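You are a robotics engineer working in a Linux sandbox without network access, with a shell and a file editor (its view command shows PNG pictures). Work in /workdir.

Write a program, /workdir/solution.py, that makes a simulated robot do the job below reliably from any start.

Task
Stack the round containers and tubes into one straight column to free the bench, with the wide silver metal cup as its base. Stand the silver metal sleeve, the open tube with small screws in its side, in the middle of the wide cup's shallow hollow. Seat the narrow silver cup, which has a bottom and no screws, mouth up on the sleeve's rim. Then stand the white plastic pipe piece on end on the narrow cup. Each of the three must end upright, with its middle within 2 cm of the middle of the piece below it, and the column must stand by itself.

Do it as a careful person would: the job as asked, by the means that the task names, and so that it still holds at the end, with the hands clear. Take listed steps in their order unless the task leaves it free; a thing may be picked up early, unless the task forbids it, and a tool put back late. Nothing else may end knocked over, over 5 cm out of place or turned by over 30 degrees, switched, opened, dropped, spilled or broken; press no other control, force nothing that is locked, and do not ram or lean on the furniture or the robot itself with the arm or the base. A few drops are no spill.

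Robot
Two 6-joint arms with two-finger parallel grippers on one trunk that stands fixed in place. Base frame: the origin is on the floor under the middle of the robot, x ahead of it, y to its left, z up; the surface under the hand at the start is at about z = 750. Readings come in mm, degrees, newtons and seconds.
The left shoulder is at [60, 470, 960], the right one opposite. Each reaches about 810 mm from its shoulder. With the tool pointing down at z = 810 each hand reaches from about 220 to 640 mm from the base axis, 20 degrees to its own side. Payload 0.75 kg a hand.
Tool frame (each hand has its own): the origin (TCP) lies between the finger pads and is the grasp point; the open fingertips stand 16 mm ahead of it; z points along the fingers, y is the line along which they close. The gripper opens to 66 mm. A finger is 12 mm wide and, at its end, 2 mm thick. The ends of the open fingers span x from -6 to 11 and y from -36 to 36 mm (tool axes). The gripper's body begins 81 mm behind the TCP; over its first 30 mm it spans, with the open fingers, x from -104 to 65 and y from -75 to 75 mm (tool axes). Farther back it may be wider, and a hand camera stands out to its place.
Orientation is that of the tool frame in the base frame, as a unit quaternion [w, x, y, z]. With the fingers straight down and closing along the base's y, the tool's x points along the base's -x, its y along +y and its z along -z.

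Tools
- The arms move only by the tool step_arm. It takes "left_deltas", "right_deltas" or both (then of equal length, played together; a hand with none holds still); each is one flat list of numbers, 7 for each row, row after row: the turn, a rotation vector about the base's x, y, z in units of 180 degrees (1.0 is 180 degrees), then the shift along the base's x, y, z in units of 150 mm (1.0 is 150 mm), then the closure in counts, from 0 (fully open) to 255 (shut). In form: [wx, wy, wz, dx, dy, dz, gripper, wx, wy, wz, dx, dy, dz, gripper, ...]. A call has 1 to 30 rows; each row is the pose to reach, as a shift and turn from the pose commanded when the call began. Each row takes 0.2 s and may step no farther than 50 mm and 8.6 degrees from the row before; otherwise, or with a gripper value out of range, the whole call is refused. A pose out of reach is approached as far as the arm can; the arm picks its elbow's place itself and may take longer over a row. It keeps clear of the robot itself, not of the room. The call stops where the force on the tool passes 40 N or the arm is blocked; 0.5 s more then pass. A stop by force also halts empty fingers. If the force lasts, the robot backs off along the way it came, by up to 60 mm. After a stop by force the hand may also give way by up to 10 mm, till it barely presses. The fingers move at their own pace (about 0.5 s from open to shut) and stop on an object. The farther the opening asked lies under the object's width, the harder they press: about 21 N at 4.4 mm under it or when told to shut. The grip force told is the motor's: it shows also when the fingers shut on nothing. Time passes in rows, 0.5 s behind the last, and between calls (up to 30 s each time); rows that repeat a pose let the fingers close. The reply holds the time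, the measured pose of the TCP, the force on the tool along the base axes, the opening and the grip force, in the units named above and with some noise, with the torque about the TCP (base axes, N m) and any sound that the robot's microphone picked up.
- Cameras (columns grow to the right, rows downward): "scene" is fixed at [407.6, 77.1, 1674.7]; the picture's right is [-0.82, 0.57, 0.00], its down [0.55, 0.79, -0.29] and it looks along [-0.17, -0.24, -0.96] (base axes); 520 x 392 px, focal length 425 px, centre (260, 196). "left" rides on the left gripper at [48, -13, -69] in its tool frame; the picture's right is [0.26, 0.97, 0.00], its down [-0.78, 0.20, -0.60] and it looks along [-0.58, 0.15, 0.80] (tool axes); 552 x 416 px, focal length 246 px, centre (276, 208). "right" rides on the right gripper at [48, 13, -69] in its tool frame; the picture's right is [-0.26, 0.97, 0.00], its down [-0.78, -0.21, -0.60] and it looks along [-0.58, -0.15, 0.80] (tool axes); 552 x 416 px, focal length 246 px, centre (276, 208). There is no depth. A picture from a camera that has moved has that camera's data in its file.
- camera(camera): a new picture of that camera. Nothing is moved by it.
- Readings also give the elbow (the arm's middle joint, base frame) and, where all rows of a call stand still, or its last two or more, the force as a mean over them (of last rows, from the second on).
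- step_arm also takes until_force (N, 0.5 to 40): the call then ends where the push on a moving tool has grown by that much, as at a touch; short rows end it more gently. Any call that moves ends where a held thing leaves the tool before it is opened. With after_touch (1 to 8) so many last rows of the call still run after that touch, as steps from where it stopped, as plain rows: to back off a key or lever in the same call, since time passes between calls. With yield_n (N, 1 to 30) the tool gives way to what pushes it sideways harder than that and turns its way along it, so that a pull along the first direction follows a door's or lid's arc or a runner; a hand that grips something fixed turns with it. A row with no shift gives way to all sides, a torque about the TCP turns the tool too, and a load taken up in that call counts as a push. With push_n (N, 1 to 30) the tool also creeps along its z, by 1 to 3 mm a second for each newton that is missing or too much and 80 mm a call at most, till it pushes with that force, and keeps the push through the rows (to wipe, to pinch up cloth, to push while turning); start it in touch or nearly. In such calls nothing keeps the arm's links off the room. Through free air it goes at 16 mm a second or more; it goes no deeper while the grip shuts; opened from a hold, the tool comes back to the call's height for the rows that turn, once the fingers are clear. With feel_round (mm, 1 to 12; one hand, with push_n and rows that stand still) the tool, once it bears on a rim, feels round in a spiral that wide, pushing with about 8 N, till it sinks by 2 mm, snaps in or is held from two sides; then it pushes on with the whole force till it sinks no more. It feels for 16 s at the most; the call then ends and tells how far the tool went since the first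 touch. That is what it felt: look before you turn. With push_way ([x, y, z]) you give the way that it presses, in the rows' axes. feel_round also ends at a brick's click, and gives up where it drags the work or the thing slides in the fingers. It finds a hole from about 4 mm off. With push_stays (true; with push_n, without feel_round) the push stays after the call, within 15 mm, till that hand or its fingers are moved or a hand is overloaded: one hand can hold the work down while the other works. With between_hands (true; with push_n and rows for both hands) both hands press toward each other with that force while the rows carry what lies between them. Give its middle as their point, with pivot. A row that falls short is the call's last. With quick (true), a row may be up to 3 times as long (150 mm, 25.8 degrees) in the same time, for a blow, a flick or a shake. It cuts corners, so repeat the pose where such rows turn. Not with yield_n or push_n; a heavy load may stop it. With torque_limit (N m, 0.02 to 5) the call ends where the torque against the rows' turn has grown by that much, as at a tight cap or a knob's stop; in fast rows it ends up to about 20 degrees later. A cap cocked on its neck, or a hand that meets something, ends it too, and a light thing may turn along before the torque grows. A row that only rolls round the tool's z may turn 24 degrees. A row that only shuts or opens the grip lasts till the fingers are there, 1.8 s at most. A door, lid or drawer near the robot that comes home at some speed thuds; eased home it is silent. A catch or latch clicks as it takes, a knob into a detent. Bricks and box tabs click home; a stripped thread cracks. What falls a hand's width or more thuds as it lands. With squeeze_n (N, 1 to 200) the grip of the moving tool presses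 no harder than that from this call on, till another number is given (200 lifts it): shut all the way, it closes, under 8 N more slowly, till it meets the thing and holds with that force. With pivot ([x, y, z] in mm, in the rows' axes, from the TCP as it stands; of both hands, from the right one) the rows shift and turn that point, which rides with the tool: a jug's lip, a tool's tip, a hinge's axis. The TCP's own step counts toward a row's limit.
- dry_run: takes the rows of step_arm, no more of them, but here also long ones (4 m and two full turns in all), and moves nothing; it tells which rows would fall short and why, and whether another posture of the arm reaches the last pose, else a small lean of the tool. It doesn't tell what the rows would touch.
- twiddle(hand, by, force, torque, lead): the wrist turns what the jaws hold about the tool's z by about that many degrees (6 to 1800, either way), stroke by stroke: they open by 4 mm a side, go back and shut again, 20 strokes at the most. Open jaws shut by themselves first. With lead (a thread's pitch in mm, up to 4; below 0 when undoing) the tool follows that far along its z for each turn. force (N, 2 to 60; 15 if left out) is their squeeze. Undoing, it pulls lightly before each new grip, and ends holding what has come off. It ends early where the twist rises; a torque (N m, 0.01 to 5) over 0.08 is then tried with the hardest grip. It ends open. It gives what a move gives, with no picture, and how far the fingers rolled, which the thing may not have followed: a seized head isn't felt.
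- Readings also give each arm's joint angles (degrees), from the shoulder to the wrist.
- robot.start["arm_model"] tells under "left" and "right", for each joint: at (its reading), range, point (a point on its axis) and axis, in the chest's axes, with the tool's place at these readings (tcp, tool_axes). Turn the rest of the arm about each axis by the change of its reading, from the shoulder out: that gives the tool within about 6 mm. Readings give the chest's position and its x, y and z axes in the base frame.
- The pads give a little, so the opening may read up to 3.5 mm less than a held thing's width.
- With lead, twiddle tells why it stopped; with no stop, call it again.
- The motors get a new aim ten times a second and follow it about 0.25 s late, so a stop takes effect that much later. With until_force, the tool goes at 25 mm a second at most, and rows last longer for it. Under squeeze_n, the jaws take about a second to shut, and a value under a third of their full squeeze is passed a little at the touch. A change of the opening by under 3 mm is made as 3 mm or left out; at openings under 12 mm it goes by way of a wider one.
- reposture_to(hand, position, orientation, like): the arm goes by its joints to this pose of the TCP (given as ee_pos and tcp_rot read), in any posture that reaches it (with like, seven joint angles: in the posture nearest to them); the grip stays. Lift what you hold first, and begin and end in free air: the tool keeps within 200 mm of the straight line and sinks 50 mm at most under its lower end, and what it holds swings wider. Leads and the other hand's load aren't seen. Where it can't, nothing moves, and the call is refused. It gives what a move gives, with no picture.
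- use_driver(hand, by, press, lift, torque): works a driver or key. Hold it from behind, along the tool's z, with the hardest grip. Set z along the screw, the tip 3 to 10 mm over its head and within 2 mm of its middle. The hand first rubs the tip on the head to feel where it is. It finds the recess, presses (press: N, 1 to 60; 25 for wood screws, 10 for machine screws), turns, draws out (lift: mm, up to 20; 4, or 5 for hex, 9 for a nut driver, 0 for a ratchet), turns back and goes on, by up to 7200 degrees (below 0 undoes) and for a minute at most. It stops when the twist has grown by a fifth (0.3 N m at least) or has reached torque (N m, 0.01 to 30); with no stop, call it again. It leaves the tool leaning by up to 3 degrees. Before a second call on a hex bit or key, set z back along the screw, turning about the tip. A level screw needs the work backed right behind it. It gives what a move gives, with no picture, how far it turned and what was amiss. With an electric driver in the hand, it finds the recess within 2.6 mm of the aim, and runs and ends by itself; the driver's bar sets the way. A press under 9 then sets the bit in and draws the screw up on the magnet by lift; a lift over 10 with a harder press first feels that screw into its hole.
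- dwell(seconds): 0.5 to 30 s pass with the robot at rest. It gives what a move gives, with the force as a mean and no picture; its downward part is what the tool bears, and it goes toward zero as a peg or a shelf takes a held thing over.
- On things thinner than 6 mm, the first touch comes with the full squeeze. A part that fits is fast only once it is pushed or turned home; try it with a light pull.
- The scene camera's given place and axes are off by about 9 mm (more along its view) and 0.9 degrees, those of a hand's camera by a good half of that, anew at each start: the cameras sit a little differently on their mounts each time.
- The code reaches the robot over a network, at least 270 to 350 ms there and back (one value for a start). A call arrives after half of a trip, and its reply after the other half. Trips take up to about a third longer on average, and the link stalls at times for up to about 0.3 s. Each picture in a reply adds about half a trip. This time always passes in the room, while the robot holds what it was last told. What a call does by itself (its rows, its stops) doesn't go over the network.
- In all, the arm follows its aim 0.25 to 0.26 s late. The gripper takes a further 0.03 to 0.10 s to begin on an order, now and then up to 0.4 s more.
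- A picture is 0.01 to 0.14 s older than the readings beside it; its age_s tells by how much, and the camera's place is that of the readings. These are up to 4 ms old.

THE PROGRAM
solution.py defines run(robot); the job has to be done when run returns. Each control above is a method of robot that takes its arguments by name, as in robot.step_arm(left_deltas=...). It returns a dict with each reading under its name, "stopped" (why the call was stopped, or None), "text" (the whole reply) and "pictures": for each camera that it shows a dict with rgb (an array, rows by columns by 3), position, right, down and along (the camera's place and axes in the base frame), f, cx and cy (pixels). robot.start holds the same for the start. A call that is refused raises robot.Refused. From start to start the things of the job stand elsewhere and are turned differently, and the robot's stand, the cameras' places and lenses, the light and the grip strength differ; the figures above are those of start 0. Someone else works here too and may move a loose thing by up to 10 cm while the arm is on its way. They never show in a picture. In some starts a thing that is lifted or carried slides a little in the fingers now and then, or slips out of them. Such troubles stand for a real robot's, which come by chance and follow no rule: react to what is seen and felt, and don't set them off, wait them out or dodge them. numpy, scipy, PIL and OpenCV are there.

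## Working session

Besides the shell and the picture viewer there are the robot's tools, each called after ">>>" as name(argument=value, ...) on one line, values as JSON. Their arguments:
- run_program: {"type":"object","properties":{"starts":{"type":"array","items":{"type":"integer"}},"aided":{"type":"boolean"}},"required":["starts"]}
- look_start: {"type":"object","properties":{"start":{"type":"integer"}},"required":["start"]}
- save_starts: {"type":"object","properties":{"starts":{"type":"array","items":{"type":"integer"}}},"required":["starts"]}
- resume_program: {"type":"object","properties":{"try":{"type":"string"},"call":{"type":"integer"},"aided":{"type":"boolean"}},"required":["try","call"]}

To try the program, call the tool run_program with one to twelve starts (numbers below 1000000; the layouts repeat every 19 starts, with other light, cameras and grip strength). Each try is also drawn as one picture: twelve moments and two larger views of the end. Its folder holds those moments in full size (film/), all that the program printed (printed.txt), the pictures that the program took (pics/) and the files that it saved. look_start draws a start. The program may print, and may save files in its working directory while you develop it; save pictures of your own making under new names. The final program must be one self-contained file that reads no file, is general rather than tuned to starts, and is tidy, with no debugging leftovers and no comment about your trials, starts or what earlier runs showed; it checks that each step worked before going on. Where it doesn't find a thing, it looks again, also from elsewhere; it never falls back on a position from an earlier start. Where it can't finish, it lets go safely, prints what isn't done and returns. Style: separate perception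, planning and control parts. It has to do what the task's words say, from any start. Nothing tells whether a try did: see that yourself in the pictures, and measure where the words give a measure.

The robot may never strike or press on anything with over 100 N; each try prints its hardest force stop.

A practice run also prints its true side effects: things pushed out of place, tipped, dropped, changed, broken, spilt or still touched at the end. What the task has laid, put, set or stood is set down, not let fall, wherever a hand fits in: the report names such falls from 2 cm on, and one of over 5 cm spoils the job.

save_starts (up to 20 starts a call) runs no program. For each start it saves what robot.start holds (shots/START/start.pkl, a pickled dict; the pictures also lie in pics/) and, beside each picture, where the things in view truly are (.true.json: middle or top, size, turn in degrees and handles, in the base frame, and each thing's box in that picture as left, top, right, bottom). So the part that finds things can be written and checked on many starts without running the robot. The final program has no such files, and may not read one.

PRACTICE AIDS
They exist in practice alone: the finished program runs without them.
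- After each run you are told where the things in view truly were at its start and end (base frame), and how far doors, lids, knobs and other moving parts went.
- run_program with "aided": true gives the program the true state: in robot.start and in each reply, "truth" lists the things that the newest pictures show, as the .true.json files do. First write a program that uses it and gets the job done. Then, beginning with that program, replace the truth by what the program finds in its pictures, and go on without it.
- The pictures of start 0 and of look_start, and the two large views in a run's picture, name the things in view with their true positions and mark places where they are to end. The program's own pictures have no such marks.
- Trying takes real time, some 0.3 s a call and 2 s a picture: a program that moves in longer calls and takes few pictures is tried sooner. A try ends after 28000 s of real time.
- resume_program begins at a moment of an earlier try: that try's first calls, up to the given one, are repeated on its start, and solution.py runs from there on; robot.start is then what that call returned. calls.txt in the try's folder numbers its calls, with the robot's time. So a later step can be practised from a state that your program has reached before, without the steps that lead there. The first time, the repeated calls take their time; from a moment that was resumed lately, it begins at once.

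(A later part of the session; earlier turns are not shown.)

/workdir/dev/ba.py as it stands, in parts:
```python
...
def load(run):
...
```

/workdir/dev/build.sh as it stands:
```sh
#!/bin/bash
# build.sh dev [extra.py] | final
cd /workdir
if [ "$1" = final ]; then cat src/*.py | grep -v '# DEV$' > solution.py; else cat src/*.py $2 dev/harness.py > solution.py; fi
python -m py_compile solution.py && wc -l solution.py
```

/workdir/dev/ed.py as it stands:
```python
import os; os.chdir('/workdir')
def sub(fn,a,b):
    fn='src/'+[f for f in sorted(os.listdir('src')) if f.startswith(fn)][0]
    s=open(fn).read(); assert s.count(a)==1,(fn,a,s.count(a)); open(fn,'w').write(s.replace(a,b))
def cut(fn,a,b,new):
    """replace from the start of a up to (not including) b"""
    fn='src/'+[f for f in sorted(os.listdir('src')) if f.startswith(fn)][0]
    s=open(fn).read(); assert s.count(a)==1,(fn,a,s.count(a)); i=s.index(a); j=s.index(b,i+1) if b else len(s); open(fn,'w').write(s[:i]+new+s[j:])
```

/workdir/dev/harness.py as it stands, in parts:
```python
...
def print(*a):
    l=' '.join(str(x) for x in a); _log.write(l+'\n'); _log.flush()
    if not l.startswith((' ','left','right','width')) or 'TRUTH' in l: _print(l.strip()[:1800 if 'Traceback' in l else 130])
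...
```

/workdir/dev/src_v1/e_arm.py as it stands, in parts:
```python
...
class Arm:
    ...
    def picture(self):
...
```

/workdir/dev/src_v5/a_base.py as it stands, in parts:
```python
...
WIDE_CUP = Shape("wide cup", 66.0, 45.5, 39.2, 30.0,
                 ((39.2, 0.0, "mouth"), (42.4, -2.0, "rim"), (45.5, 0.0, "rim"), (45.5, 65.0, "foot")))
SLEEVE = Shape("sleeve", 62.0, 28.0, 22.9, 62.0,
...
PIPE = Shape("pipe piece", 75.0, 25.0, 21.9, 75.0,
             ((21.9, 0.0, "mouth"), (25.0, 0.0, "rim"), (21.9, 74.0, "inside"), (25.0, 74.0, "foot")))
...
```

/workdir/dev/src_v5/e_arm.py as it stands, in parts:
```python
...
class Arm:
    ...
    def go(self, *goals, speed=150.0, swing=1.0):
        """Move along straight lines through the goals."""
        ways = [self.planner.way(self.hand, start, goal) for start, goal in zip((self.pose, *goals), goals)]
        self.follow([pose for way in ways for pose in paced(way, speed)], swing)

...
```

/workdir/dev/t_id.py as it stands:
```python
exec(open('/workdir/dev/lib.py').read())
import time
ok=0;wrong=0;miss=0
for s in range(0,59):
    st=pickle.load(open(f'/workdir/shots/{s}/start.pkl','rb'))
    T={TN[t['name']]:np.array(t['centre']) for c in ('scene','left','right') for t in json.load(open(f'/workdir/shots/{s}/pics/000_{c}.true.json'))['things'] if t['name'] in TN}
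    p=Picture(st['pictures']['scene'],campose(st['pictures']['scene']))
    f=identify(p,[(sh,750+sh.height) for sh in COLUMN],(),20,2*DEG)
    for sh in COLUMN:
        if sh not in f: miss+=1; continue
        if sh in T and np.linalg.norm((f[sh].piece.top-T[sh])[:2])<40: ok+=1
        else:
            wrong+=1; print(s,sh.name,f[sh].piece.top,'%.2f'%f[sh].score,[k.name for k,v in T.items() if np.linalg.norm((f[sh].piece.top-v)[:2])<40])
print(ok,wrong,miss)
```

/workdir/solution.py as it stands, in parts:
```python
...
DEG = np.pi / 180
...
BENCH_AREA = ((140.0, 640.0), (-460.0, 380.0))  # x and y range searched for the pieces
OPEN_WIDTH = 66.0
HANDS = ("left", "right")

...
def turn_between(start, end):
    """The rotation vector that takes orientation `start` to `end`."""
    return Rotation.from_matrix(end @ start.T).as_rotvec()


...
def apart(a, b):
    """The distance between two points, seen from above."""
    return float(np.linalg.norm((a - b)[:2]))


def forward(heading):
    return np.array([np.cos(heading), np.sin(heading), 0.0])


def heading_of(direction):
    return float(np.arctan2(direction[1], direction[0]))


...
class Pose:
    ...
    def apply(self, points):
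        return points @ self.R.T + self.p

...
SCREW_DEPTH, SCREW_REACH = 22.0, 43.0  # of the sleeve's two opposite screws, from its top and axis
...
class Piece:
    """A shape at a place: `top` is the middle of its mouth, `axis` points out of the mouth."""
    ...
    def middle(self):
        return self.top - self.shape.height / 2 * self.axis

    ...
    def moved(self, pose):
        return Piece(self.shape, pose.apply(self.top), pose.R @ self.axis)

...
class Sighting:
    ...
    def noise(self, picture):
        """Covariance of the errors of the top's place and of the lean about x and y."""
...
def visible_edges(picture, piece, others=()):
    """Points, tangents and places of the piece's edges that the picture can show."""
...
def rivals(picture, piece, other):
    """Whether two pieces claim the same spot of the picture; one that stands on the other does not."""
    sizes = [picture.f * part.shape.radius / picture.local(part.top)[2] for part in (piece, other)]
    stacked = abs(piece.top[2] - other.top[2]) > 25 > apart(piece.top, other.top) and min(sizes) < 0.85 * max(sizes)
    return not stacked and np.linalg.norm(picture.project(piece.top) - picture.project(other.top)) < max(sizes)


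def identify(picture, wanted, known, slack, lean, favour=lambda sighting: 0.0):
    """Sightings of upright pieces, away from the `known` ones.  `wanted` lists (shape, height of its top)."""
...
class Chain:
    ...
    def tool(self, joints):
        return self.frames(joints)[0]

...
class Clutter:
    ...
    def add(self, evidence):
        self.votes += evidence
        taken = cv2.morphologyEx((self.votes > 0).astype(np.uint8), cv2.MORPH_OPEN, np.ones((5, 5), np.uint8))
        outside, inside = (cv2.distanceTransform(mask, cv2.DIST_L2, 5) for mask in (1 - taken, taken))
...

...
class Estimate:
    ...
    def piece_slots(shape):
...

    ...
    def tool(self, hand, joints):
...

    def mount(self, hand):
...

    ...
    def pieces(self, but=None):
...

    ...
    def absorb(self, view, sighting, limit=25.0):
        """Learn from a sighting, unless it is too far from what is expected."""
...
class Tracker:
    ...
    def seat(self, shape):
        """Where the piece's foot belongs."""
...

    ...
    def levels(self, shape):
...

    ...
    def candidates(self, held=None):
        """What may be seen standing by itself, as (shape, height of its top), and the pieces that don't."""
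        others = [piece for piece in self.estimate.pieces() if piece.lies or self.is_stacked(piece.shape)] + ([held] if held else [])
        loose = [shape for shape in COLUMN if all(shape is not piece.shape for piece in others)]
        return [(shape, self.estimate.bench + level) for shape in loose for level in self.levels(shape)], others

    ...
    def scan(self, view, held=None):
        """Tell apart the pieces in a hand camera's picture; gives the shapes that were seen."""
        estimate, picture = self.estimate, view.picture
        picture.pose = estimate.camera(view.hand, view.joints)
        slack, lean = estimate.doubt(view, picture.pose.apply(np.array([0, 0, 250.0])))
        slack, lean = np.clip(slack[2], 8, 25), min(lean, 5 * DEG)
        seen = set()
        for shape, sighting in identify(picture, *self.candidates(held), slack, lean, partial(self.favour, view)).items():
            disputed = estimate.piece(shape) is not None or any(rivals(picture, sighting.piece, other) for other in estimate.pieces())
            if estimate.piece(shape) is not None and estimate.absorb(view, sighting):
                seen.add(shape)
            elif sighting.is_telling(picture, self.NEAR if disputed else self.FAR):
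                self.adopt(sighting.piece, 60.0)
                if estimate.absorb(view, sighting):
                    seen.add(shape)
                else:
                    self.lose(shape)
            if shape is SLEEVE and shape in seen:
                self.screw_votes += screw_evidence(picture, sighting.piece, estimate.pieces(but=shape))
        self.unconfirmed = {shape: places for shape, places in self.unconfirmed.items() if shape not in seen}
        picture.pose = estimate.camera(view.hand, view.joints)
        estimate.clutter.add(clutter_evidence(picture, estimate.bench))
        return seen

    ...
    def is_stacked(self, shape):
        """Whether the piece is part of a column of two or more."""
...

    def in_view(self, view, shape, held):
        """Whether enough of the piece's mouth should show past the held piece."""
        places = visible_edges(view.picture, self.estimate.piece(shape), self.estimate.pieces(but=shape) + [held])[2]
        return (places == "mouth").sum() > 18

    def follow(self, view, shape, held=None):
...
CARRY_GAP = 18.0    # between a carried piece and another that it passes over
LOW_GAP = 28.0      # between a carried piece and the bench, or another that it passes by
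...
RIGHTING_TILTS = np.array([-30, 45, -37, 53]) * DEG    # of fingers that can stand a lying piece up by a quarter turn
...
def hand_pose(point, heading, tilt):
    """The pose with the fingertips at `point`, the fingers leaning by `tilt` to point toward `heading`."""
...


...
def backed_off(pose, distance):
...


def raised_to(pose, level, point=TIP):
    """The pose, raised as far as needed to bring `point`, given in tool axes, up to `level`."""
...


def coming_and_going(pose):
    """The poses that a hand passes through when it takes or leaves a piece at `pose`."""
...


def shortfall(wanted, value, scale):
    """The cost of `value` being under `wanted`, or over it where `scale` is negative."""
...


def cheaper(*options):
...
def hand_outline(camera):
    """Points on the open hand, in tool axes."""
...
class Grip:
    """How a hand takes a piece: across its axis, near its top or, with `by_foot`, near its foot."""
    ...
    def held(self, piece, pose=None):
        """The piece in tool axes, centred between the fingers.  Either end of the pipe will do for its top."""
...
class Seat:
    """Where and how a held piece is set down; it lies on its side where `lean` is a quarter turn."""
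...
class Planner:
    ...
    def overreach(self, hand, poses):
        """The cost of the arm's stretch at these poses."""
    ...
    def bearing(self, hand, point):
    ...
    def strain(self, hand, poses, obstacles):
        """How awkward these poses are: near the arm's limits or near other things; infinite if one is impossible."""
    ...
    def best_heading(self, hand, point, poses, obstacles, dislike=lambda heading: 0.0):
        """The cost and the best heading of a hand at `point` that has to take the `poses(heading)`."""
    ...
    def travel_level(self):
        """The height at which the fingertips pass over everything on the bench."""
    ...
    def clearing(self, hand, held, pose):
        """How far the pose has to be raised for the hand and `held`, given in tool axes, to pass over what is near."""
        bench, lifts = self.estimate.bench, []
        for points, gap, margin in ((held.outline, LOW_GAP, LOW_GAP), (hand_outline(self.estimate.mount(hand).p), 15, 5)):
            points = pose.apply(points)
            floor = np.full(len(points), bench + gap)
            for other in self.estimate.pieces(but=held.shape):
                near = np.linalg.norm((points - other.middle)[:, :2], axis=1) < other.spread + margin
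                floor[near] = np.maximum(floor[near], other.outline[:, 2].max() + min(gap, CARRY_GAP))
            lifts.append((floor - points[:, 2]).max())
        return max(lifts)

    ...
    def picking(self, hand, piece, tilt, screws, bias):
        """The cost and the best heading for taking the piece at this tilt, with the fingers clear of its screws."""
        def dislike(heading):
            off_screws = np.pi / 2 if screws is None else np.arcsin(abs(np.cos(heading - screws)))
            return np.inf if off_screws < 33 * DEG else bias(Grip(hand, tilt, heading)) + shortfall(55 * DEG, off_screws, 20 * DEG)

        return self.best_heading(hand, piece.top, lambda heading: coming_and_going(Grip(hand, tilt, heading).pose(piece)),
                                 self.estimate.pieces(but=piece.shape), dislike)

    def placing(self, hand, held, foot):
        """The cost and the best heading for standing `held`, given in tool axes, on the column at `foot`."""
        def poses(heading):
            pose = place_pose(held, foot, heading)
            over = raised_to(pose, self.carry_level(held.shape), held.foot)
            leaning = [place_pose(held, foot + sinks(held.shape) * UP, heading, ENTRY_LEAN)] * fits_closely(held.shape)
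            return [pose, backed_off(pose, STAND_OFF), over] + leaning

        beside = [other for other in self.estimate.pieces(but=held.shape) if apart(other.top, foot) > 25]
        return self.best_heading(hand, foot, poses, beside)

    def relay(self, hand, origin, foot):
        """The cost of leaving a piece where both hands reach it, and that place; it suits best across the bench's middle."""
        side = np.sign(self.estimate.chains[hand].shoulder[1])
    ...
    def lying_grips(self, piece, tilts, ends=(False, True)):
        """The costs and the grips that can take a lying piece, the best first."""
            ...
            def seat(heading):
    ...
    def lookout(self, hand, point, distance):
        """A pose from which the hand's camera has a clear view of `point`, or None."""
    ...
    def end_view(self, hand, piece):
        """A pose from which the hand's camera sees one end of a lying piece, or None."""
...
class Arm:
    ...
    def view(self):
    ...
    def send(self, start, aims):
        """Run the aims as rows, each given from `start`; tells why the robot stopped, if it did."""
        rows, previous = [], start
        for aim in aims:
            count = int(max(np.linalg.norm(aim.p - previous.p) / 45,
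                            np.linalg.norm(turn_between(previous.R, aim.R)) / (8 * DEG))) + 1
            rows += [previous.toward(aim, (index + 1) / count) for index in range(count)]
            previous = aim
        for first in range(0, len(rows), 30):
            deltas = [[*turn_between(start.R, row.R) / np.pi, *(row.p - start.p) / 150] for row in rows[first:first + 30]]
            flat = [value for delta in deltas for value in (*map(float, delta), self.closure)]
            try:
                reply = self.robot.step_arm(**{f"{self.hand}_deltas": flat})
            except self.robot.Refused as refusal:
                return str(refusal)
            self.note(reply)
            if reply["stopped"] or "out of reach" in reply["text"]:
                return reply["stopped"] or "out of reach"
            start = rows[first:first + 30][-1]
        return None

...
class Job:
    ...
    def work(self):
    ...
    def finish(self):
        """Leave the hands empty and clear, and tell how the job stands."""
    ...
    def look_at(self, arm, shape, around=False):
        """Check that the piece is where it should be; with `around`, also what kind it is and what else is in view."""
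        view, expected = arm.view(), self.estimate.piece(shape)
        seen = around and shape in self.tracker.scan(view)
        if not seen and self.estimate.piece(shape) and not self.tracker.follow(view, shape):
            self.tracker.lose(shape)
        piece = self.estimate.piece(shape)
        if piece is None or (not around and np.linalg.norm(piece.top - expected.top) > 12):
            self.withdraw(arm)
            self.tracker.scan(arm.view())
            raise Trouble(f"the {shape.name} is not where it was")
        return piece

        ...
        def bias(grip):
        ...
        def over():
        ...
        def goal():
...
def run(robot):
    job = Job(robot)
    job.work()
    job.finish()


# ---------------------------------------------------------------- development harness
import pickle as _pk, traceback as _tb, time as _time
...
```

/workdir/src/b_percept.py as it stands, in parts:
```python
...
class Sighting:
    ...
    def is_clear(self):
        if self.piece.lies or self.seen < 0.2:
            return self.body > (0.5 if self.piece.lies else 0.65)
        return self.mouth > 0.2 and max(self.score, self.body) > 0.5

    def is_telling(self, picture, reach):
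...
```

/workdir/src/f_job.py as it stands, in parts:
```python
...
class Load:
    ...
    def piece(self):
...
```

```bash
cd /workdir; export OMP_NUM_THREADS=1 OPENBLAS_NUM_THREADS=1; cat > dev/t_marg.py <<'EOF'
import glob,re,sys
R=[]
for d in sorted(glob.glob('/workdir/runs/%s_*'%sys.argv[1])):
    last=None
    for l in open(d+'/log.txt'):
        m=re.match(r'\s+\[(\d+)\] fit (.*?) d=(\d+) slack ([\d.]+) .*shift \[(.*?)\] axis \[(.*?)\] m([\d.]+) b([\d.]+) seen([\d.]+)',l)
        if m and float(m[4])>=4 and (m[1],m[2])!=last:
            last=(m[1],m[2]); mo,b,se=map(float,m.groups()[6:]); sh=min(se,.25)*2; sc=sh*mo+(1-sh)*b
            if abs(float(m[6].split()[2]))<30: continue
            marg=b-.65 if se<.2 else min(mo-.2,max(sc,b)-.5)
            R.append((marg,d[-11:],m[1],m[2],m[3],m[4],m[5],mo,b,se))
R.sort(); print(len(R))
for r in R[:int(sys.argv[2])]: print('%.2f'%r[0],*r[1:])
EOF
python dev/t_marg.py '02[78]' 45; cat dev/t_scan.py
```

```text
533
-0.47 028_start38 14 sleeve 136 4.0 -0.86  1.05 -2.29 0.04 0.02 1.0
-0.46 027_start19 10 sleeve 132 4.0 -2.16  4.55 -2.6  0.04 0.03 1.0
-0.45 028_start33 44 narrow cup 166 4.0 -1.2   1.51 -3.56 0.08 0.03 1.0
-0.44 027_start29 10 sleeve 119 4.0 0.35 2.83 6.4  0.04 0.06 1.0
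-0.43 027_start23 75 narrow cup 132 4.0 -3.36 -2.08 -3.74 0.09 0.05 1.0
-0.42 028_start37 52 narrow cup 137 4.0 -1.06  0.29 -2.51 0.01 0.08 1.0
-0.40 028_start34 51 narrow cup 157 4.0 -1.03  1.85  5.12 0.07 0.1 1.0
-0.30 028_start40 13 sleeve 163 4.0 -1.27  4.34  3.43 0.07 0.2 1.0
-0.10 027_start29 119 narrow cup 148 4.0 0.34 0.16 1.13 0.4 0.39 0.35
-0.09 028_start34 28 wide cup 135 4.0 -0.08 -3.41 -1.6  0.62 0.21 0.39
-0.07 028_start36 91 pipe piece 83 4.0 -1.28  0.28 -0.37 0.13 0.64 1.0
-0.02 028_start35 36 wide cup 140 4.0  1.13 -0.63 -2.07 0.55 0.42 0.58
0.03 028_start35 45 wide cup 146 4.0  0.73 -0.41 -1.92 0.6 0.45 0.58
0.04 027_start20 99 pipe piece 81 4.0  1.4  -0.17  0.44 0.33 0.54 1.0
0.05 028_start34 36 wide cup 135 4.0 -0.06  0.29  0.1  0.52 0.55 0.4
0.09 028_start40 43 wide cup 121 4.0 -1.27  0.95 -0.32 0.58 0.59 0.43
0.09 027_start28 431 narrow cup 91 4.0 -0.59  0.2  -0.58 0.65 0.54 0.99
0.10 027_start23 134 pipe piece 80 4.0 -0.4   1.04  0.22 0.4 0.6 1.0
0.10 028_start35 30 wide cup 201 4.0 -1.08 -0.99 -0.3  0.58 0.6 1.0
0.10 028_start35 198 pipe piece 156 8.4 -0.58 -0.24  0.7  0.65 0.56 1.0
0.11 027_start19 101 pipe piece 92 4.0 -0.19  0.36  0.38 0.4 0.61 1.0
0.11 027_start23 126 pipe piece 106 4.0 -0.47  0.35  0.41 0.49 0.61 1.0
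0.11 028_start36 109 pipe piece 84 4.0  0.21 -0.51  0.78 0.45 0.61 1.0
0.11 028_start36 117 narrow cup 126 4.0 -0.65 -0.52 -0.59 0.65 0.57 0.32
0.11 027_start21 24 wide cup 172 4.7 -0.76 -1.69 -0.05 0.64 0.59 0.79
0.12 027_start22 84 pipe piece 74 4.0 -0.21 -0.02  0.32 0.52 0.62 1.0
0.12 027_start23 100 sleeve 180 4.0 -0.03 -0.12  0.26 0.88 0.36 1.0
0.12 027_start20 123 pipe piece 150 8.6 -2.35 -0.8   0.98 0.67 0.58 1.0
0.14 027_start30 116 pipe piece 164 9.1 0.06 0.21 0.29 0.64 0.63 1.0
0.14 028_start34 141 pipe piece 154 8.6  0.34 -0.43 -0.33 0.65 0.62 1.0
0.14 027_start30 29 wide cup 140 4.0  0.35 -0.09  0.79 0.52 0.64 0.43
0.14 028_start32 117 pipe piece 152 8.8  0.06 -0.2   0.44 0.63 0.64 1.0
0.14 028_start35 176 pipe piece 83 4.0 -0.43  0.03  0.32 0.43 0.64 1.0
0.14 028_start36 88 pipe piece 109 4.0 -0.28 -0.44  0.79 0.49 0.64 1.0
0.15 027_start29 110 pipe piece 89 4.0 -0.06  0.71 -0.15 0.74 0.55 1.0
0.15 028_start33 67 sleeve 183 4.0 0.27 0.75 1.17 0.8 0.49 1.0
0.15 028_start35 43 wide cup 140 4.0  0.39 -0.74 -0.06 0.69 0.6 0.6
0.15 028_start36 105 pipe piece 110 4.0 -0.61  0.13  0.22 0.52 0.65 1.0
0.16 027_start28 488 pipe piece 164 8.3  1.23 -0.51 -0.01 0.77 0.54 1.0
0.16 027_start29 115 narrow cup 213 4.0 -0.86 -0.73  1.31 0.67 0.64 1.0
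0.16 027_start29 28 sleeve 76 4.0 -0.03  0.12  0.11 0.73 0.58 1.0
0.16 027_start29 94 narrow cup 229 4.9 -0.38  1.85 -0.06 0.66 0.65 1.0
0.16 028_start28 120 pipe piece 161 8.7  1.27 -1.16  0.33 0.77 0.54 1.0
0.16 027_start20 26 wide cup 132 4.0 -0.82  0.05 -0.61 0.69 0.63 0.58
0.16 027_start25 28 wide cup 128 4.0 0.02 0.59 0.45 0.36 0.74 0.32
# replay hand-camera scans with nothing known: how often is a telling sighting of the wrong kind?
exec(open('/workdir/dev/lib.py').read())
import re,collections
part=int(sys.argv[1]); C=collections.Counter()
dirs=[d for d in sorted(glob.glob('/workdir/runs/0*')) if os.path.basename(d)[:3] in sys.argv[2:]]
for d in dirs[part::2]:
    V=views(d); log=open(d+'/log.txt').read()
    ns=sorted({int(x) for x in re.findall(r'\[(\d+)\] (?:identify|find_fallen)',log)}&set(V))
    if len(ns)>16: ns=[ns[int(i)] for i in np.linspace(0,len(ns)-1,16)]
    for n in ns:
        v=V[n]; p=pic(v); T={TN[t['name']]:t for t in v['truth'] if t['name'] in TN}
        if v['held']: continue
        f=identify(p,[(sh,v['bench']+l) for sh in COLUMN for l in {sh.height,column_level(sh)}],10.,3*DEG)
        for sh,s in f.items():
            t=T.get(sh); ok=bool(t and t['tilt']<10 and np.linalg.norm(s.piece.middle-t['centre'])<45)
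            tell=bool(s.is_telling(p,420)); C[ok,tell]+=1
            if tell and not ok: print(d[-12:],n,sh.name,s.piece.top,'m%.2f b%.2f like%.2f'%(s.mouth,s.body,likeness(p,s)),[(k.name,t['centre'],t['tilt']) for k,t in T.items() if apart(s.piece.top,np.array(t['centre']))<70])
        for sh,t in T.items():
            top=np.array(t['centre'])+[0,0,sh.height/2]; e=p.pose.p-top
            if sh not in f and t['tilt']<10 and np.linalg.norm(e)<min(380,1.8*e[2]) and p.shows(p.project(top+40*circle(8)@across(UP))).all() and not any(k is not sh and apart(top,np.array(u['centre']))<30 for k,u in T.items()):
                C['missed']+=1; print(d[-12:],n,'missed',sh.name,'%.0f'%np.linalg.norm(e))
print(C)
```

```bash
cd /workdir; export OMP_NUM_THREADS=1 OPENBLAS_NUM_THREADS=1; grep -A3 "\[119\] fit narrow" runs/027_start29/log.txt | cut -c1-170; sed -i 's/column_level(sh)}\],10.,3\*DEG)/column_level(sh)}],(),10.,3*DEG)/' dev/t_scan.py; (python dev/t_scan.py 0 027 028 | cut -c1-200 > /tmp/s0a; python dev/t_id.py > /tmp/ida) & python dev/t_scan.py 1 027 028 | cut -c1-200 > /tmp/s1a; wait; cat /tmp/s0a /tmp/s1a /tmp/ida
cat > /tmp/e4.py <<'EOF'
exec(open('/workdir/dev/ed.py').read())
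sub('a','''(45.5, 0.0, "rim"), (45.5, 65.0, "foot")))''','''(45.5, 0.0, "rim"), (39.2, 30.0, "inside"),
                  (45.5, 65.0, "foot")))''')
sub('b','''        return self.mouth > 0.2 and max(self.score, self.body) > 0.5
''','''        if self.piece.shape is PIPE and self.body > 0.55:  # white all over, so its mouth may hardly show
            return True
        return self.mouth > 0.2 and max(self.score, self.body) > 0.46
''')
EOF
python /tmp/e4.py; (python dev/t_scan.py 0 027 028 | cut -c1-200 > /tmp/s0b; python dev/t_id.py > /tmp/idb) & python dev/t_scan.py 1 027 028 | cut -c1-200 > /tmp/s1b; wait; echo AFTER; cat /tmp/s0b /tmp/s1b /tmp/idb
```

```text
   [119] fit narrow cup d=148 slack 4.0 top [452.25  32.23 899.27] shift [0.34 0.16 1.13] axis [-0.59  1.14 57.28] m0.40 b0.39 seen0.35
   [119] fit narrow cup d=147 slack 12.0 top [452.8   31.77 900.42] shift [ 0.89 -0.31  2.28] axis [-0.15  0.54 57.29] m0.80 b0.65 seen0.39
      absorb narrow cup True [ 0.89 -0.31  2.27] [-0.54 -0.14] chi2 2.8 -> [451.61  32.3  898.18]
   [119] settle l err [-1.19  1.   -1.59] lead [ 0.75 -1.   -1.    1.    1.   -1.  ]
   [120] settle l err [-0.56 -0.67  4.06] lead [-1.    0.99 -1.    0.7   1.    1.  ]
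/028_start40 11 narrow cup [ 345.84 -131.64  799.9 ] m0.99 b0.60 like0.72 [('sleeve', [331.0, -159.0, 781.0], 0)]
Counter({(True, True): 172, (True, False): 81, (False, False): 13, (False, True): 1})
/027_start24 42 missed pipe piece 301
/028_start41 44 missed narrow cup 246
Counter({(True, True): 159, (True, False): 49, (False, False): 11, 'missed': 2})
218 0 18
Still running in the background as job /tmp/bash_jobs.1000/c046f44e41fb (pid 18802).
```

```bash
cat /tmp/s0b /tmp/s1b /tmp/idb
```

```text
/028_start40 11 narrow cup [ 345.84 -131.64  799.9 ] m0.99 b0.60 like0.72 [('sleeve', [331.0, -159.0, 781.0], 0)]
Counter({(True, True): 171, (True, False): 80, (False, False): 13, (False, True): 1})
/027_start24 42 missed pipe piece 301
Counter({(True, True): 159, (True, False): 47, (False, False): 12, 'missed': 1})
218 0 18
```

```bash
cd /workdir; cat > /tmp/e5.py <<'EOF'
exec(open('/workdir/dev/ed.py').read())
sub('c','''        places = visible_edges(view.picture, self.estimate.piece(shape), self.estimate.pieces(but=shape) + [held])[2]
        return (places == "mouth").sum() > 18
''','''        piece, others = self.estimate.piece(shape), self.estimate.pieces(but=shape) + [held]
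        return piece is not None and (visible_edges(view.picture, piece, others)[2] == "mouth").sum() > 18
''')
sub('f','''    job.work()
    job.finish()''','''    try:
        job.work()
    except Exception as error:  # whatever went wrong, the hands are still to be emptied safely
        print(f"The work was broken off by an unforeseen error: {error!r}.")
    job.finish()''')
EOF
python /tmp/e5.py; dev/build.sh final; cat > dev/lint.py <<'EOF'
import ast,re,collections
src=open('/workdir/solution.py').read(); T=ast.parse(src)
names=collections.Counter(re.findall(r'[A-Za-z_]\w*',re.sub(r'""".*?"""|#.*?\n','\n',src,flags=re.S)))
defs=set()
for n in ast.walk(T):
    if isinstance(n,(ast.FunctionDef,ast.ClassDef)): defs.add(n.name)
    if isinstance(n,ast.Name) and isinstance(n.ctx,ast.Store): defs.add(n.id)
    if isinstance(n,ast.Attribute) and isinstance(n.ctx,ast.Store): defs.add(n.attr)
    if isinstance(n,ast.alias): defs.add((n.asname or n.name).split('.')[0])
print('once:',[d for d in defs if names[d]<2])
for f in ast.walk(T):
    if isinstance(f,ast.FunctionDef):
        st={n.id for n in ast.walk(f) if isinstance(n,ast.Name) and isinstance(n.ctx,ast.Store)}|{a.arg for a in f.args.args}
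        ld={n.id for n in ast.walk(f) if isinstance(n,ast.Name) and isinstance(n.ctx,ast.Load)}
        if st-ld-{'_','self'}: print(f.name,'unused',st-ld-{'_','self'})
attrs_l={n.attr for n in ast.walk(T) if isinstance(n,ast.Attribute) and isinstance(n.ctx,ast.Load)}
print('attrs never read',{n.attr for n in ast.walk(T) if isinstance(n,ast.Attribute) and isinstance(n.ctx,ast.Store)}-attrs_l)
L=src.split('\n'); print('long',[(i+1,len(l)) for i,l in enumerate(L) if len(l)>125]); print(len([l for l in L if len(l)>120]))
print([l.strip() for l in L if 'print(' in l or 'DEV' in l or 'truth' in l or 'open(' in l])
EOF
python dev/lint.py
```

```text
1958 solution.py
once: ['__matmul__', 'OPEN_WIDTH']
attrs never read set()
long [(612, 128), (939, 133), (967, 134), (1235, 129), (1248, 127), (1293, 131), (1380, 128), (1409, 135), (1554, 133)]
28
['print(f"Looking again: {trouble}.")', 'print(f"While clearing the hands: {trouble}.")', 'print(f"The {shape.name} stands {offset:.0f} mm from the middle of the {BELOW[shape].name}.")', 'print(f"Not done: the {shape.name} does not stand in the middle of the {BELOW[shape].name}.")', 'print(f"The work was broken off by an unforeseen error: {error!r}.")']
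```

```bash
cd /workdir; awk 'length>120{print FILENAME":"FNR": "$0}' src/*.py | grep -v "# DEV" | sed 's/^src\///; s/_[a-z]*\.py//'
```

```text
b:182:         noise[:3, :3] += (0.15 ** 2 + view @ view * (0.25 / picture.f) ** 2) * np.eye(3) + 0.006 ** 2 * np.outer(view, view)
b:203:         behind_crest = (place == "mouth") & ((ring @ beside - radius) * (depth - crest[1]) > height * (crest[0] - radius))
b:267:                     float(match[~mouth].sum() / max((~mouth).sum(), 1)), float(np.isin(places, ("mouth", "lip")).sum() / 72))
b:340:     points = sleeve.top - SCREW_DEPTH * sleeve.axis + np.linspace(sleeve.shape.radius + 4, SCREW_REACH - 1, 8)[:, None] * out
b:415:     shape = replace(piece.shape, rings=((piece.shape.radius, 0.5, "rim"), (piece.shape.radius, piece.shape.height - 1, "foot")))
c:125:         return Piece(shape, np.r_[self.state[self.piece_slots(shape)], self.bench + self.levels[shape]], self.axes[shape])
c:240:             in_the_way = other.shape not in lower and apart(other.top, piece.top) < max(other.shape.radius, shape.radius)
c:258:         others = [piece for piece in self.estimate.pieces() if piece.lies or self.is_stacked(piece.shape)] + ([held] if held else [])
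c:285:         for shape, sighting in identify(picture, *self.candidates(held), slack, lean, partial(self.favour, view)).items():
c:286:             disputed = estimate.piece(shape) is not None or any(rivals(picture, sighting.piece, other) for other in estimate.pieces())
d:81:             return backed_off(hand_pose(piece.top - 9.5 * piece.axis, heading_of(-self.tilt * piece.axis), self.tilt), -7)
d:194:         return max([other.top[2] for other in self.estimate.pieces(but=shape)] + [self.estimate.bench + PIPE.height]) + CARRY_GAP
d:207:         return [Pose(self.estimate.tool(hand, first + share * (last - first)).R, pose.p) for share, pose in zip(shares, poses)]
d:212:         for points, gap, margin in ((held.outline, LOW_GAP, LOW_GAP), (hand_outline(self.estimate.mount(hand).p), 15, 5)):
d:222:         """The way with its heights changed, so that `held` goes low over the bench and higher only over other pieces."""
d:233:         bulge = np.sin(np.linspace(0, np.pi, len(straight)))[:, None] * forward(heading_of(goal.p - start.p) + np.pi / 2)
d:252:             return np.inf if off_screws < 33 * DEG else bias(Grip(hand, tilt, heading)) + shortfall(55 * DEG, off_screws, 20 * DEG)
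d:254:         return self.best_heading(hand, piece.top, lambda heading: coming_and_going(Grip(hand, tilt, heading).pose(piece)),
d:269:         """The cost of leaving a piece where both hands reach it, and that place; it suits best across the bench's middle."""
d:327:                 options = self.lying_grips(held.moved(seat(heading).pose(held)), RIGHTING_TILTS, [False]) if lean else [(0,)]
d:341:             pose = raised_to(backed_off(hand_pose(point, 0.6 * self.bearing(hand, point), tilt), distance), self.travel_level())
d:350:         return cheaper((np.inf, None), *((self.strain(hand, [pose], self.estimate.pieces()), pose) for pose in poses))[1]
d:370:             effort = 0.25 * np.linalg.norm(pose.p - over.p) + 0.1 * apart(pose.p, taken_from.p) + 6 * self.overreach(view.hand, [pose])
e:84:             deltas = [[*turn_between(start.R, row.R) / np.pi, *(row.p - start.p) / 150] for row in rows[first:first + 30]]
e:141:             wrists = [self.estimate.tool(self.hand, self.joints + np.r_[0, pair, 0, 0, 0]).apply(self.chain.wrist) for pair in turns]
f:90:         for step in (self.recover, self.put_back, self.abandon, *(partial(self.park, arm) for arm in self.arms.values())):
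f:215:         pose = self.planner.end_view(arm.hand, piece) if piece.lies else self.planner.lookout(arm.hand, piece.top, 130.0)
f:310:             return Seat(self.tracker.seat(load.shape) + ahead * forward(heading), heading, lean).pose(load.in_tool, height)
```

```bash
cd /workdir; cat > /tmp/e6.py <<'EOF'
exec(open('/workdir/dev/ed.py').read())
sub('a','OPEN_WIDTH = 66.0\n','')
sub('b','''        noise[:3, :3] += (0.15 ** 2 + view @ view * (0.25 / picture.f) ** 2) * np.eye(3) + 0.006 ** 2 * np.outer(view, view)
''','''        noise[:3, :3] += (0.15 ** 2 + view @ view * (0.25 / picture.f) ** 2) * np.eye(3)
        noise[:3, :3] += 0.006 ** 2 * np.outer(view, view)
''')
sub('b','''        behind_crest = (place == "mouth") & ((ring @ beside - radius) * (depth - crest[1]) > height * (crest[0] - radius))
''','''        behind_crest = (ring @ beside - radius) * (depth - crest[1]) > height * (crest[0] - radius)
        behind_crest &= place == "mouth"
''')
sub('b','''                    float(match[~mouth].sum() / max((~mouth).sum(), 1)), float(np.isin(places, ("mouth", "lip")).sum() / 72))
''','''                    float(match[~mouth].sum() / max((~mouth).sum(), 1)),
                    float(np.isin(places, ("mouth", "lip")).sum() / 72))
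''')
sub('b','''    points = sleeve.top - SCREW_DEPTH * sleeve.axis + np.linspace(sleeve.shape.radius + 4, SCREW_REACH - 1, 8)[:, None] * out
''','''    radii = np.linspace(sleeve.shape.radius + 4, SCREW_REACH - 1, 8)[:, None]
    points = sleeve.top - SCREW_DEPTH * sleeve.axis + radii * out
''')
sub('b','''    shape = replace(piece.shape, rings=((piece.shape.radius, 0.5, "rim"), (piece.shape.radius, piece.shape.height - 1, "foot")))
''','''    radius, height = piece.shape.radius, piece.shape.height
    shape = replace(piece.shape, rings=((radius, 0.5, "rim"), (radius, height - 1, "foot")))
''')
sub('c','''        return Piece(shape, np.r_[self.state[self.piece_slots(shape)], self.bench + self.levels[shape]], self.axes[shape])
''','''        top = np.r_[self.state[self.piece_slots(shape)], self.bench + self.levels[shape]]
        return Piece(shape, top, self.axes[shape])
''')
sub('c','''            in_the_way = other.shape not in lower and apart(other.top, piece.top) < max(other.shape.radius, shape.radius)
            if other.shape is shape or in_the_way:
''','''            overlaps = apart(other.top, piece.top) < max(other.shape.radius, shape.radius)
            if other.shape is shape or (overlaps and other.shape not in lower):
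''')
sub('c','''        """What may be seen standing by itself, as (shape, height of its top), and the pieces that don't."""
        others = [piece for piece in self.estimate.pieces() if piece.lies or self.is_stacked(piece.shape)] + ([held] if held else [])
''','''        """What may be seen standing by itself, as (shape, height of its top), and the other pieces."""
        others = [piece for piece in self.estimate.pieces() if piece.lies or self.is_stacked(piece.shape)]
        others += [held] if held else []
''')
sub('c','''        seen = set()
        for shape, sighting in identify(picture, *self.candidates(held), slack, lean, partial(self.favour, view)).items():
            disputed = estimate.piece(shape) is not None or any(rivals(picture, sighting.piece, other) for other in estimate.pieces())
            if estimate.piece(shape) is not None and estimate.absorb(view, sighting):
''','''        sightings, seen = identify(picture, *self.candidates(held), slack, lean, partial(self.favour, view)), set()
        for shape, sighting in sightings.items():
            known = estimate.piece(shape) is not None
            disputed = known or any(rivals(picture, sighting.piece, other) for other in estimate.pieces())
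            if known and estimate.absorb(view, sighting):
''')
sub('d','''            return backed_off(hand_pose(piece.top - 9.5 * piece.axis, heading_of(-self.tilt * piece.axis), self.tilt), -7)
''','''            pose = hand_pose(piece.top - 9.5 * piece.axis, heading_of(-self.tilt * piece.axis), self.tilt)
            return backed_off(pose, -7)
''')
sub('d','''        return max([other.top[2] for other in self.estimate.pieces(but=shape)] + [self.estimate.bench + PIPE.height]) + CARRY_GAP
''','''        tops = [other.top[2] for other in self.estimate.pieces(but=shape)]
        return max(tops + [self.estimate.bench + PIPE.height]) + CARRY_GAP
''')
sub('d','''        return [Pose(self.estimate.tool(hand, first + share * (last - first)).R, pose.p) for share, pose in zip(shares, poses)]
''','''        return [Pose(self.estimate.tool(hand, first + share * (last - first)).R, pose.p)
                for share, pose in zip(shares, poses)]
''')
sub('d','''        bench, lifts = self.estimate.bench, []
        for points, gap, margin in ((held.outline, LOW_GAP, LOW_GAP), (hand_outline(self.estimate.mount(hand).p), 15, 5)):
''','''        bench, outline, lifts = self.estimate.bench, hand_outline(self.estimate.mount(hand).p), []
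        for points, gap, margin in ((held.outline, LOW_GAP, LOW_GAP), (outline, 15, 5)):
''')
sub('d','so that `held` goes low over the bench and higher only over other pieces.','so that `held` goes low over the bench and rises only over pieces.')
sub('d','''        bulge = np.sin(np.linspace(0, np.pi, len(straight)))[:, None] * forward(heading_of(goal.p - start.p) + np.pi / 2)
''','''        aside = forward(heading_of(goal.p - start.p) + np.pi / 2)
        bulge = np.sin(np.linspace(0, np.pi, len(straight)))[:, None] * aside
''')
sub('d','''        def dislike(heading):
            off_screws = np.pi / 2 if screws is None else np.arcsin(abs(np.cos(heading - screws)))
            return np.inf if off_screws < 33 * DEG else bias(Grip(hand, tilt, heading)) + shortfall(55 * DEG, off_screws, 20 * DEG)

        return self.best_heading(hand, piece.top, lambda heading: coming_and_going(Grip(hand, tilt, heading).pose(piece)),
                                 self.estimate.pieces(but=piece.shape), dislike)
''','''        def poses(heading):
            return coming_and_going(Grip(hand, tilt, heading).pose(piece))

        def dislike(heading):
            off_screws = np.pi / 2 if screws is None else np.arcsin(abs(np.cos(heading - screws)))
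            if off_screws < 33 * DEG:
                return np.inf
            return bias(Grip(hand, tilt, heading)) + shortfall(55 * DEG, off_screws, 20 * DEG)

        return self.best_heading(hand, piece.top, poses, self.estimate.pieces(but=piece.shape), dislike)
''')
sub('d',"""where both hands reach it, and that place; it suits best across the bench's middle.""","""where both hands reach it, and that place; best for crossing the middle.""")
sub('d','''                options = self.lying_grips(held.moved(seat(heading).pose(held)), RIGHTING_TILTS, [False]) if lean else [(0,)]
''','''                if not lean:
                    return 0.0
                options = self.lying_grips(held.moved(seat(heading).pose(held)), RIGHTING_TILTS, [False])
''')
sub('d','''            pose = raised_to(backed_off(hand_pose(point, 0.6 * self.bearing(hand, point), tilt), distance), self.travel_level())
''','''            pose = backed_off(hand_pose(point, 0.6 * self.bearing(hand, point), tilt), distance)
            pose = raised_to(pose, self.travel_level())
''')
sub('d','''        return cheaper((np.inf, None), *((self.strain(hand, [pose], self.estimate.pieces()), pose) for pose in poses))[1]
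''','''        options = [(self.strain(hand, [pose], self.estimate.pieces()), pose) for pose in poses]
        return cheaper((np.inf, None), *options)[1]
''')
sub('d','''            effort = 0.25 * np.linalg.norm(pose.p - over.p) + 0.1 * apart(pose.p, taken_from.p) + 6 * self.overreach(view.hand, [pose])
''','''            effort = 0.25 * np.linalg.norm(pose.p - over.p) + 0.1 * apart(pose.p, taken_from.p)
            effort += 6 * self.overreach(view.hand, [pose])
''')
sub('e','''            deltas = [[*turn_between(start.R, row.R) / np.pi, *(row.p - start.p) / 150] for row in rows[first:first + 30]]
''','''            batch = rows[first:first + 30]
            deltas = [[*turn_between(start.R, row.R) / np.pi, *(row.p - start.p) / 150] for row in batch]
''')
sub('e','start = rows[first:first + 30][-1]','start = batch[-1]')
sub('e','''            wrists = [self.estimate.tool(self.hand, self.joints + np.r_[0, pair, 0, 0, 0]).apply(self.chain.wrist) for pair in turns]
''','''            tools = [self.estimate.tool(self.hand, self.joints + np.r_[0, pair, 0, 0, 0]) for pair in turns]
            wrists = [tool.apply(self.chain.wrist) for tool in tools]
''')
sub('f','''        for step in (self.recover, self.put_back, self.abandon, *(partial(self.park, arm) for arm in self.arms.values())):
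''','''        parkings = [partial(self.park, arm) for arm in self.arms.values()]
        for step in (self.recover, self.put_back, self.abandon, *parkings):
''')
sub('f','''        piece = self.estimate.piece(shape)
        pose = self.planner.end_view(arm.hand, piece) if piece.lies else self.planner.lookout(arm.hand, piece.top, 130.0)
''','''        piece, planner = self.estimate.piece(shape), self.planner
        pose = planner.end_view(arm.hand, piece) if piece.lies else planner.lookout(arm.hand, piece.top, 130.0)
''')
sub('f','''            return Seat(self.tracker.seat(load.shape) + ahead * forward(heading), heading, lean).pose(load.in_tool, height)
''','''            seat = Seat(self.tracker.seat(load.shape) + ahead * forward(heading), heading, lean)
            return seat.pose(load.in_tool, height)
''')
EOF
python /tmp/e6.py; dev/build.sh final; python dev/lint.py | head -5; awk 'length>120{print FNR": "$0}' solution.py; grep -n "def settle" -A12 solution.py; grep -n "settle(" solution.py | wc -l
```

```text
1982 solution.py
once: ['__matmul__']
attrs never read set()
long []
0
['print(f"Looking again: {trouble}.")', 'print(f"While clearing the hands: {trouble}.")', 'print(f"The {shape.name} stands {offset:.0f} mm from the middle of the {BELOW[shape].name}.")', 'print(f"Not done: the {shape.name} does not stand in the middle of the {BELOW[shape].name}.")', 'print(f"The work was broken off by an unforeseen error: {error!r}.")']
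1559:    def settle(self, goal, sideways=0.6, vertical=1.5, tries=5):
1560-        """Correct the pose until it is within these distances of the goal."""
1561-        for _ in range(tries):
1562-            error = self.pose.apply(TIP) - goal.apply(TIP)
1563-            if np.linalg.norm(error[:2]) < sideways and abs(error[2]) < vertical:
1564-                return True
1565-            self.go(goal, speed=40.0, swing=0.85)
1566-        return False
1567-
1568-    def ease(self):
1569-        """Draw in an arm that was stopped while stretched out, and keep it shorter from then on.  It goes up and
1570-        down again, as the friction of shoulder and elbow cancels in the force reading where both turn the same way."""
1571-        stretch, limits = self.planner.stretch(self.hand, self.pose), self.planner.stretch_limits
7
```

```bash
cd /workdir; cat > /tmp/e7.py <<'EOF'
exec(open('/workdir/dev/ed.py').read())
sub('e','''                return True
            self.go(goal, speed=40.0, swing=0.85)
        self.trace(goal)  # DEV
        return False
''','''                return
            self.go(goal, speed=40.0, swing=0.85)
        self.trace(goal)  # DEV
''')
sub('e','"""Correct the pose until it is within these distances of the goal."""','"""Correct the pose, up to `tries` times, until it is within these distances of the goal."""')
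EOF
python /tmp/e7.py; cp -r src dev/src_v6; dev/build.sh dev
```

```text
2093 solution.py
```

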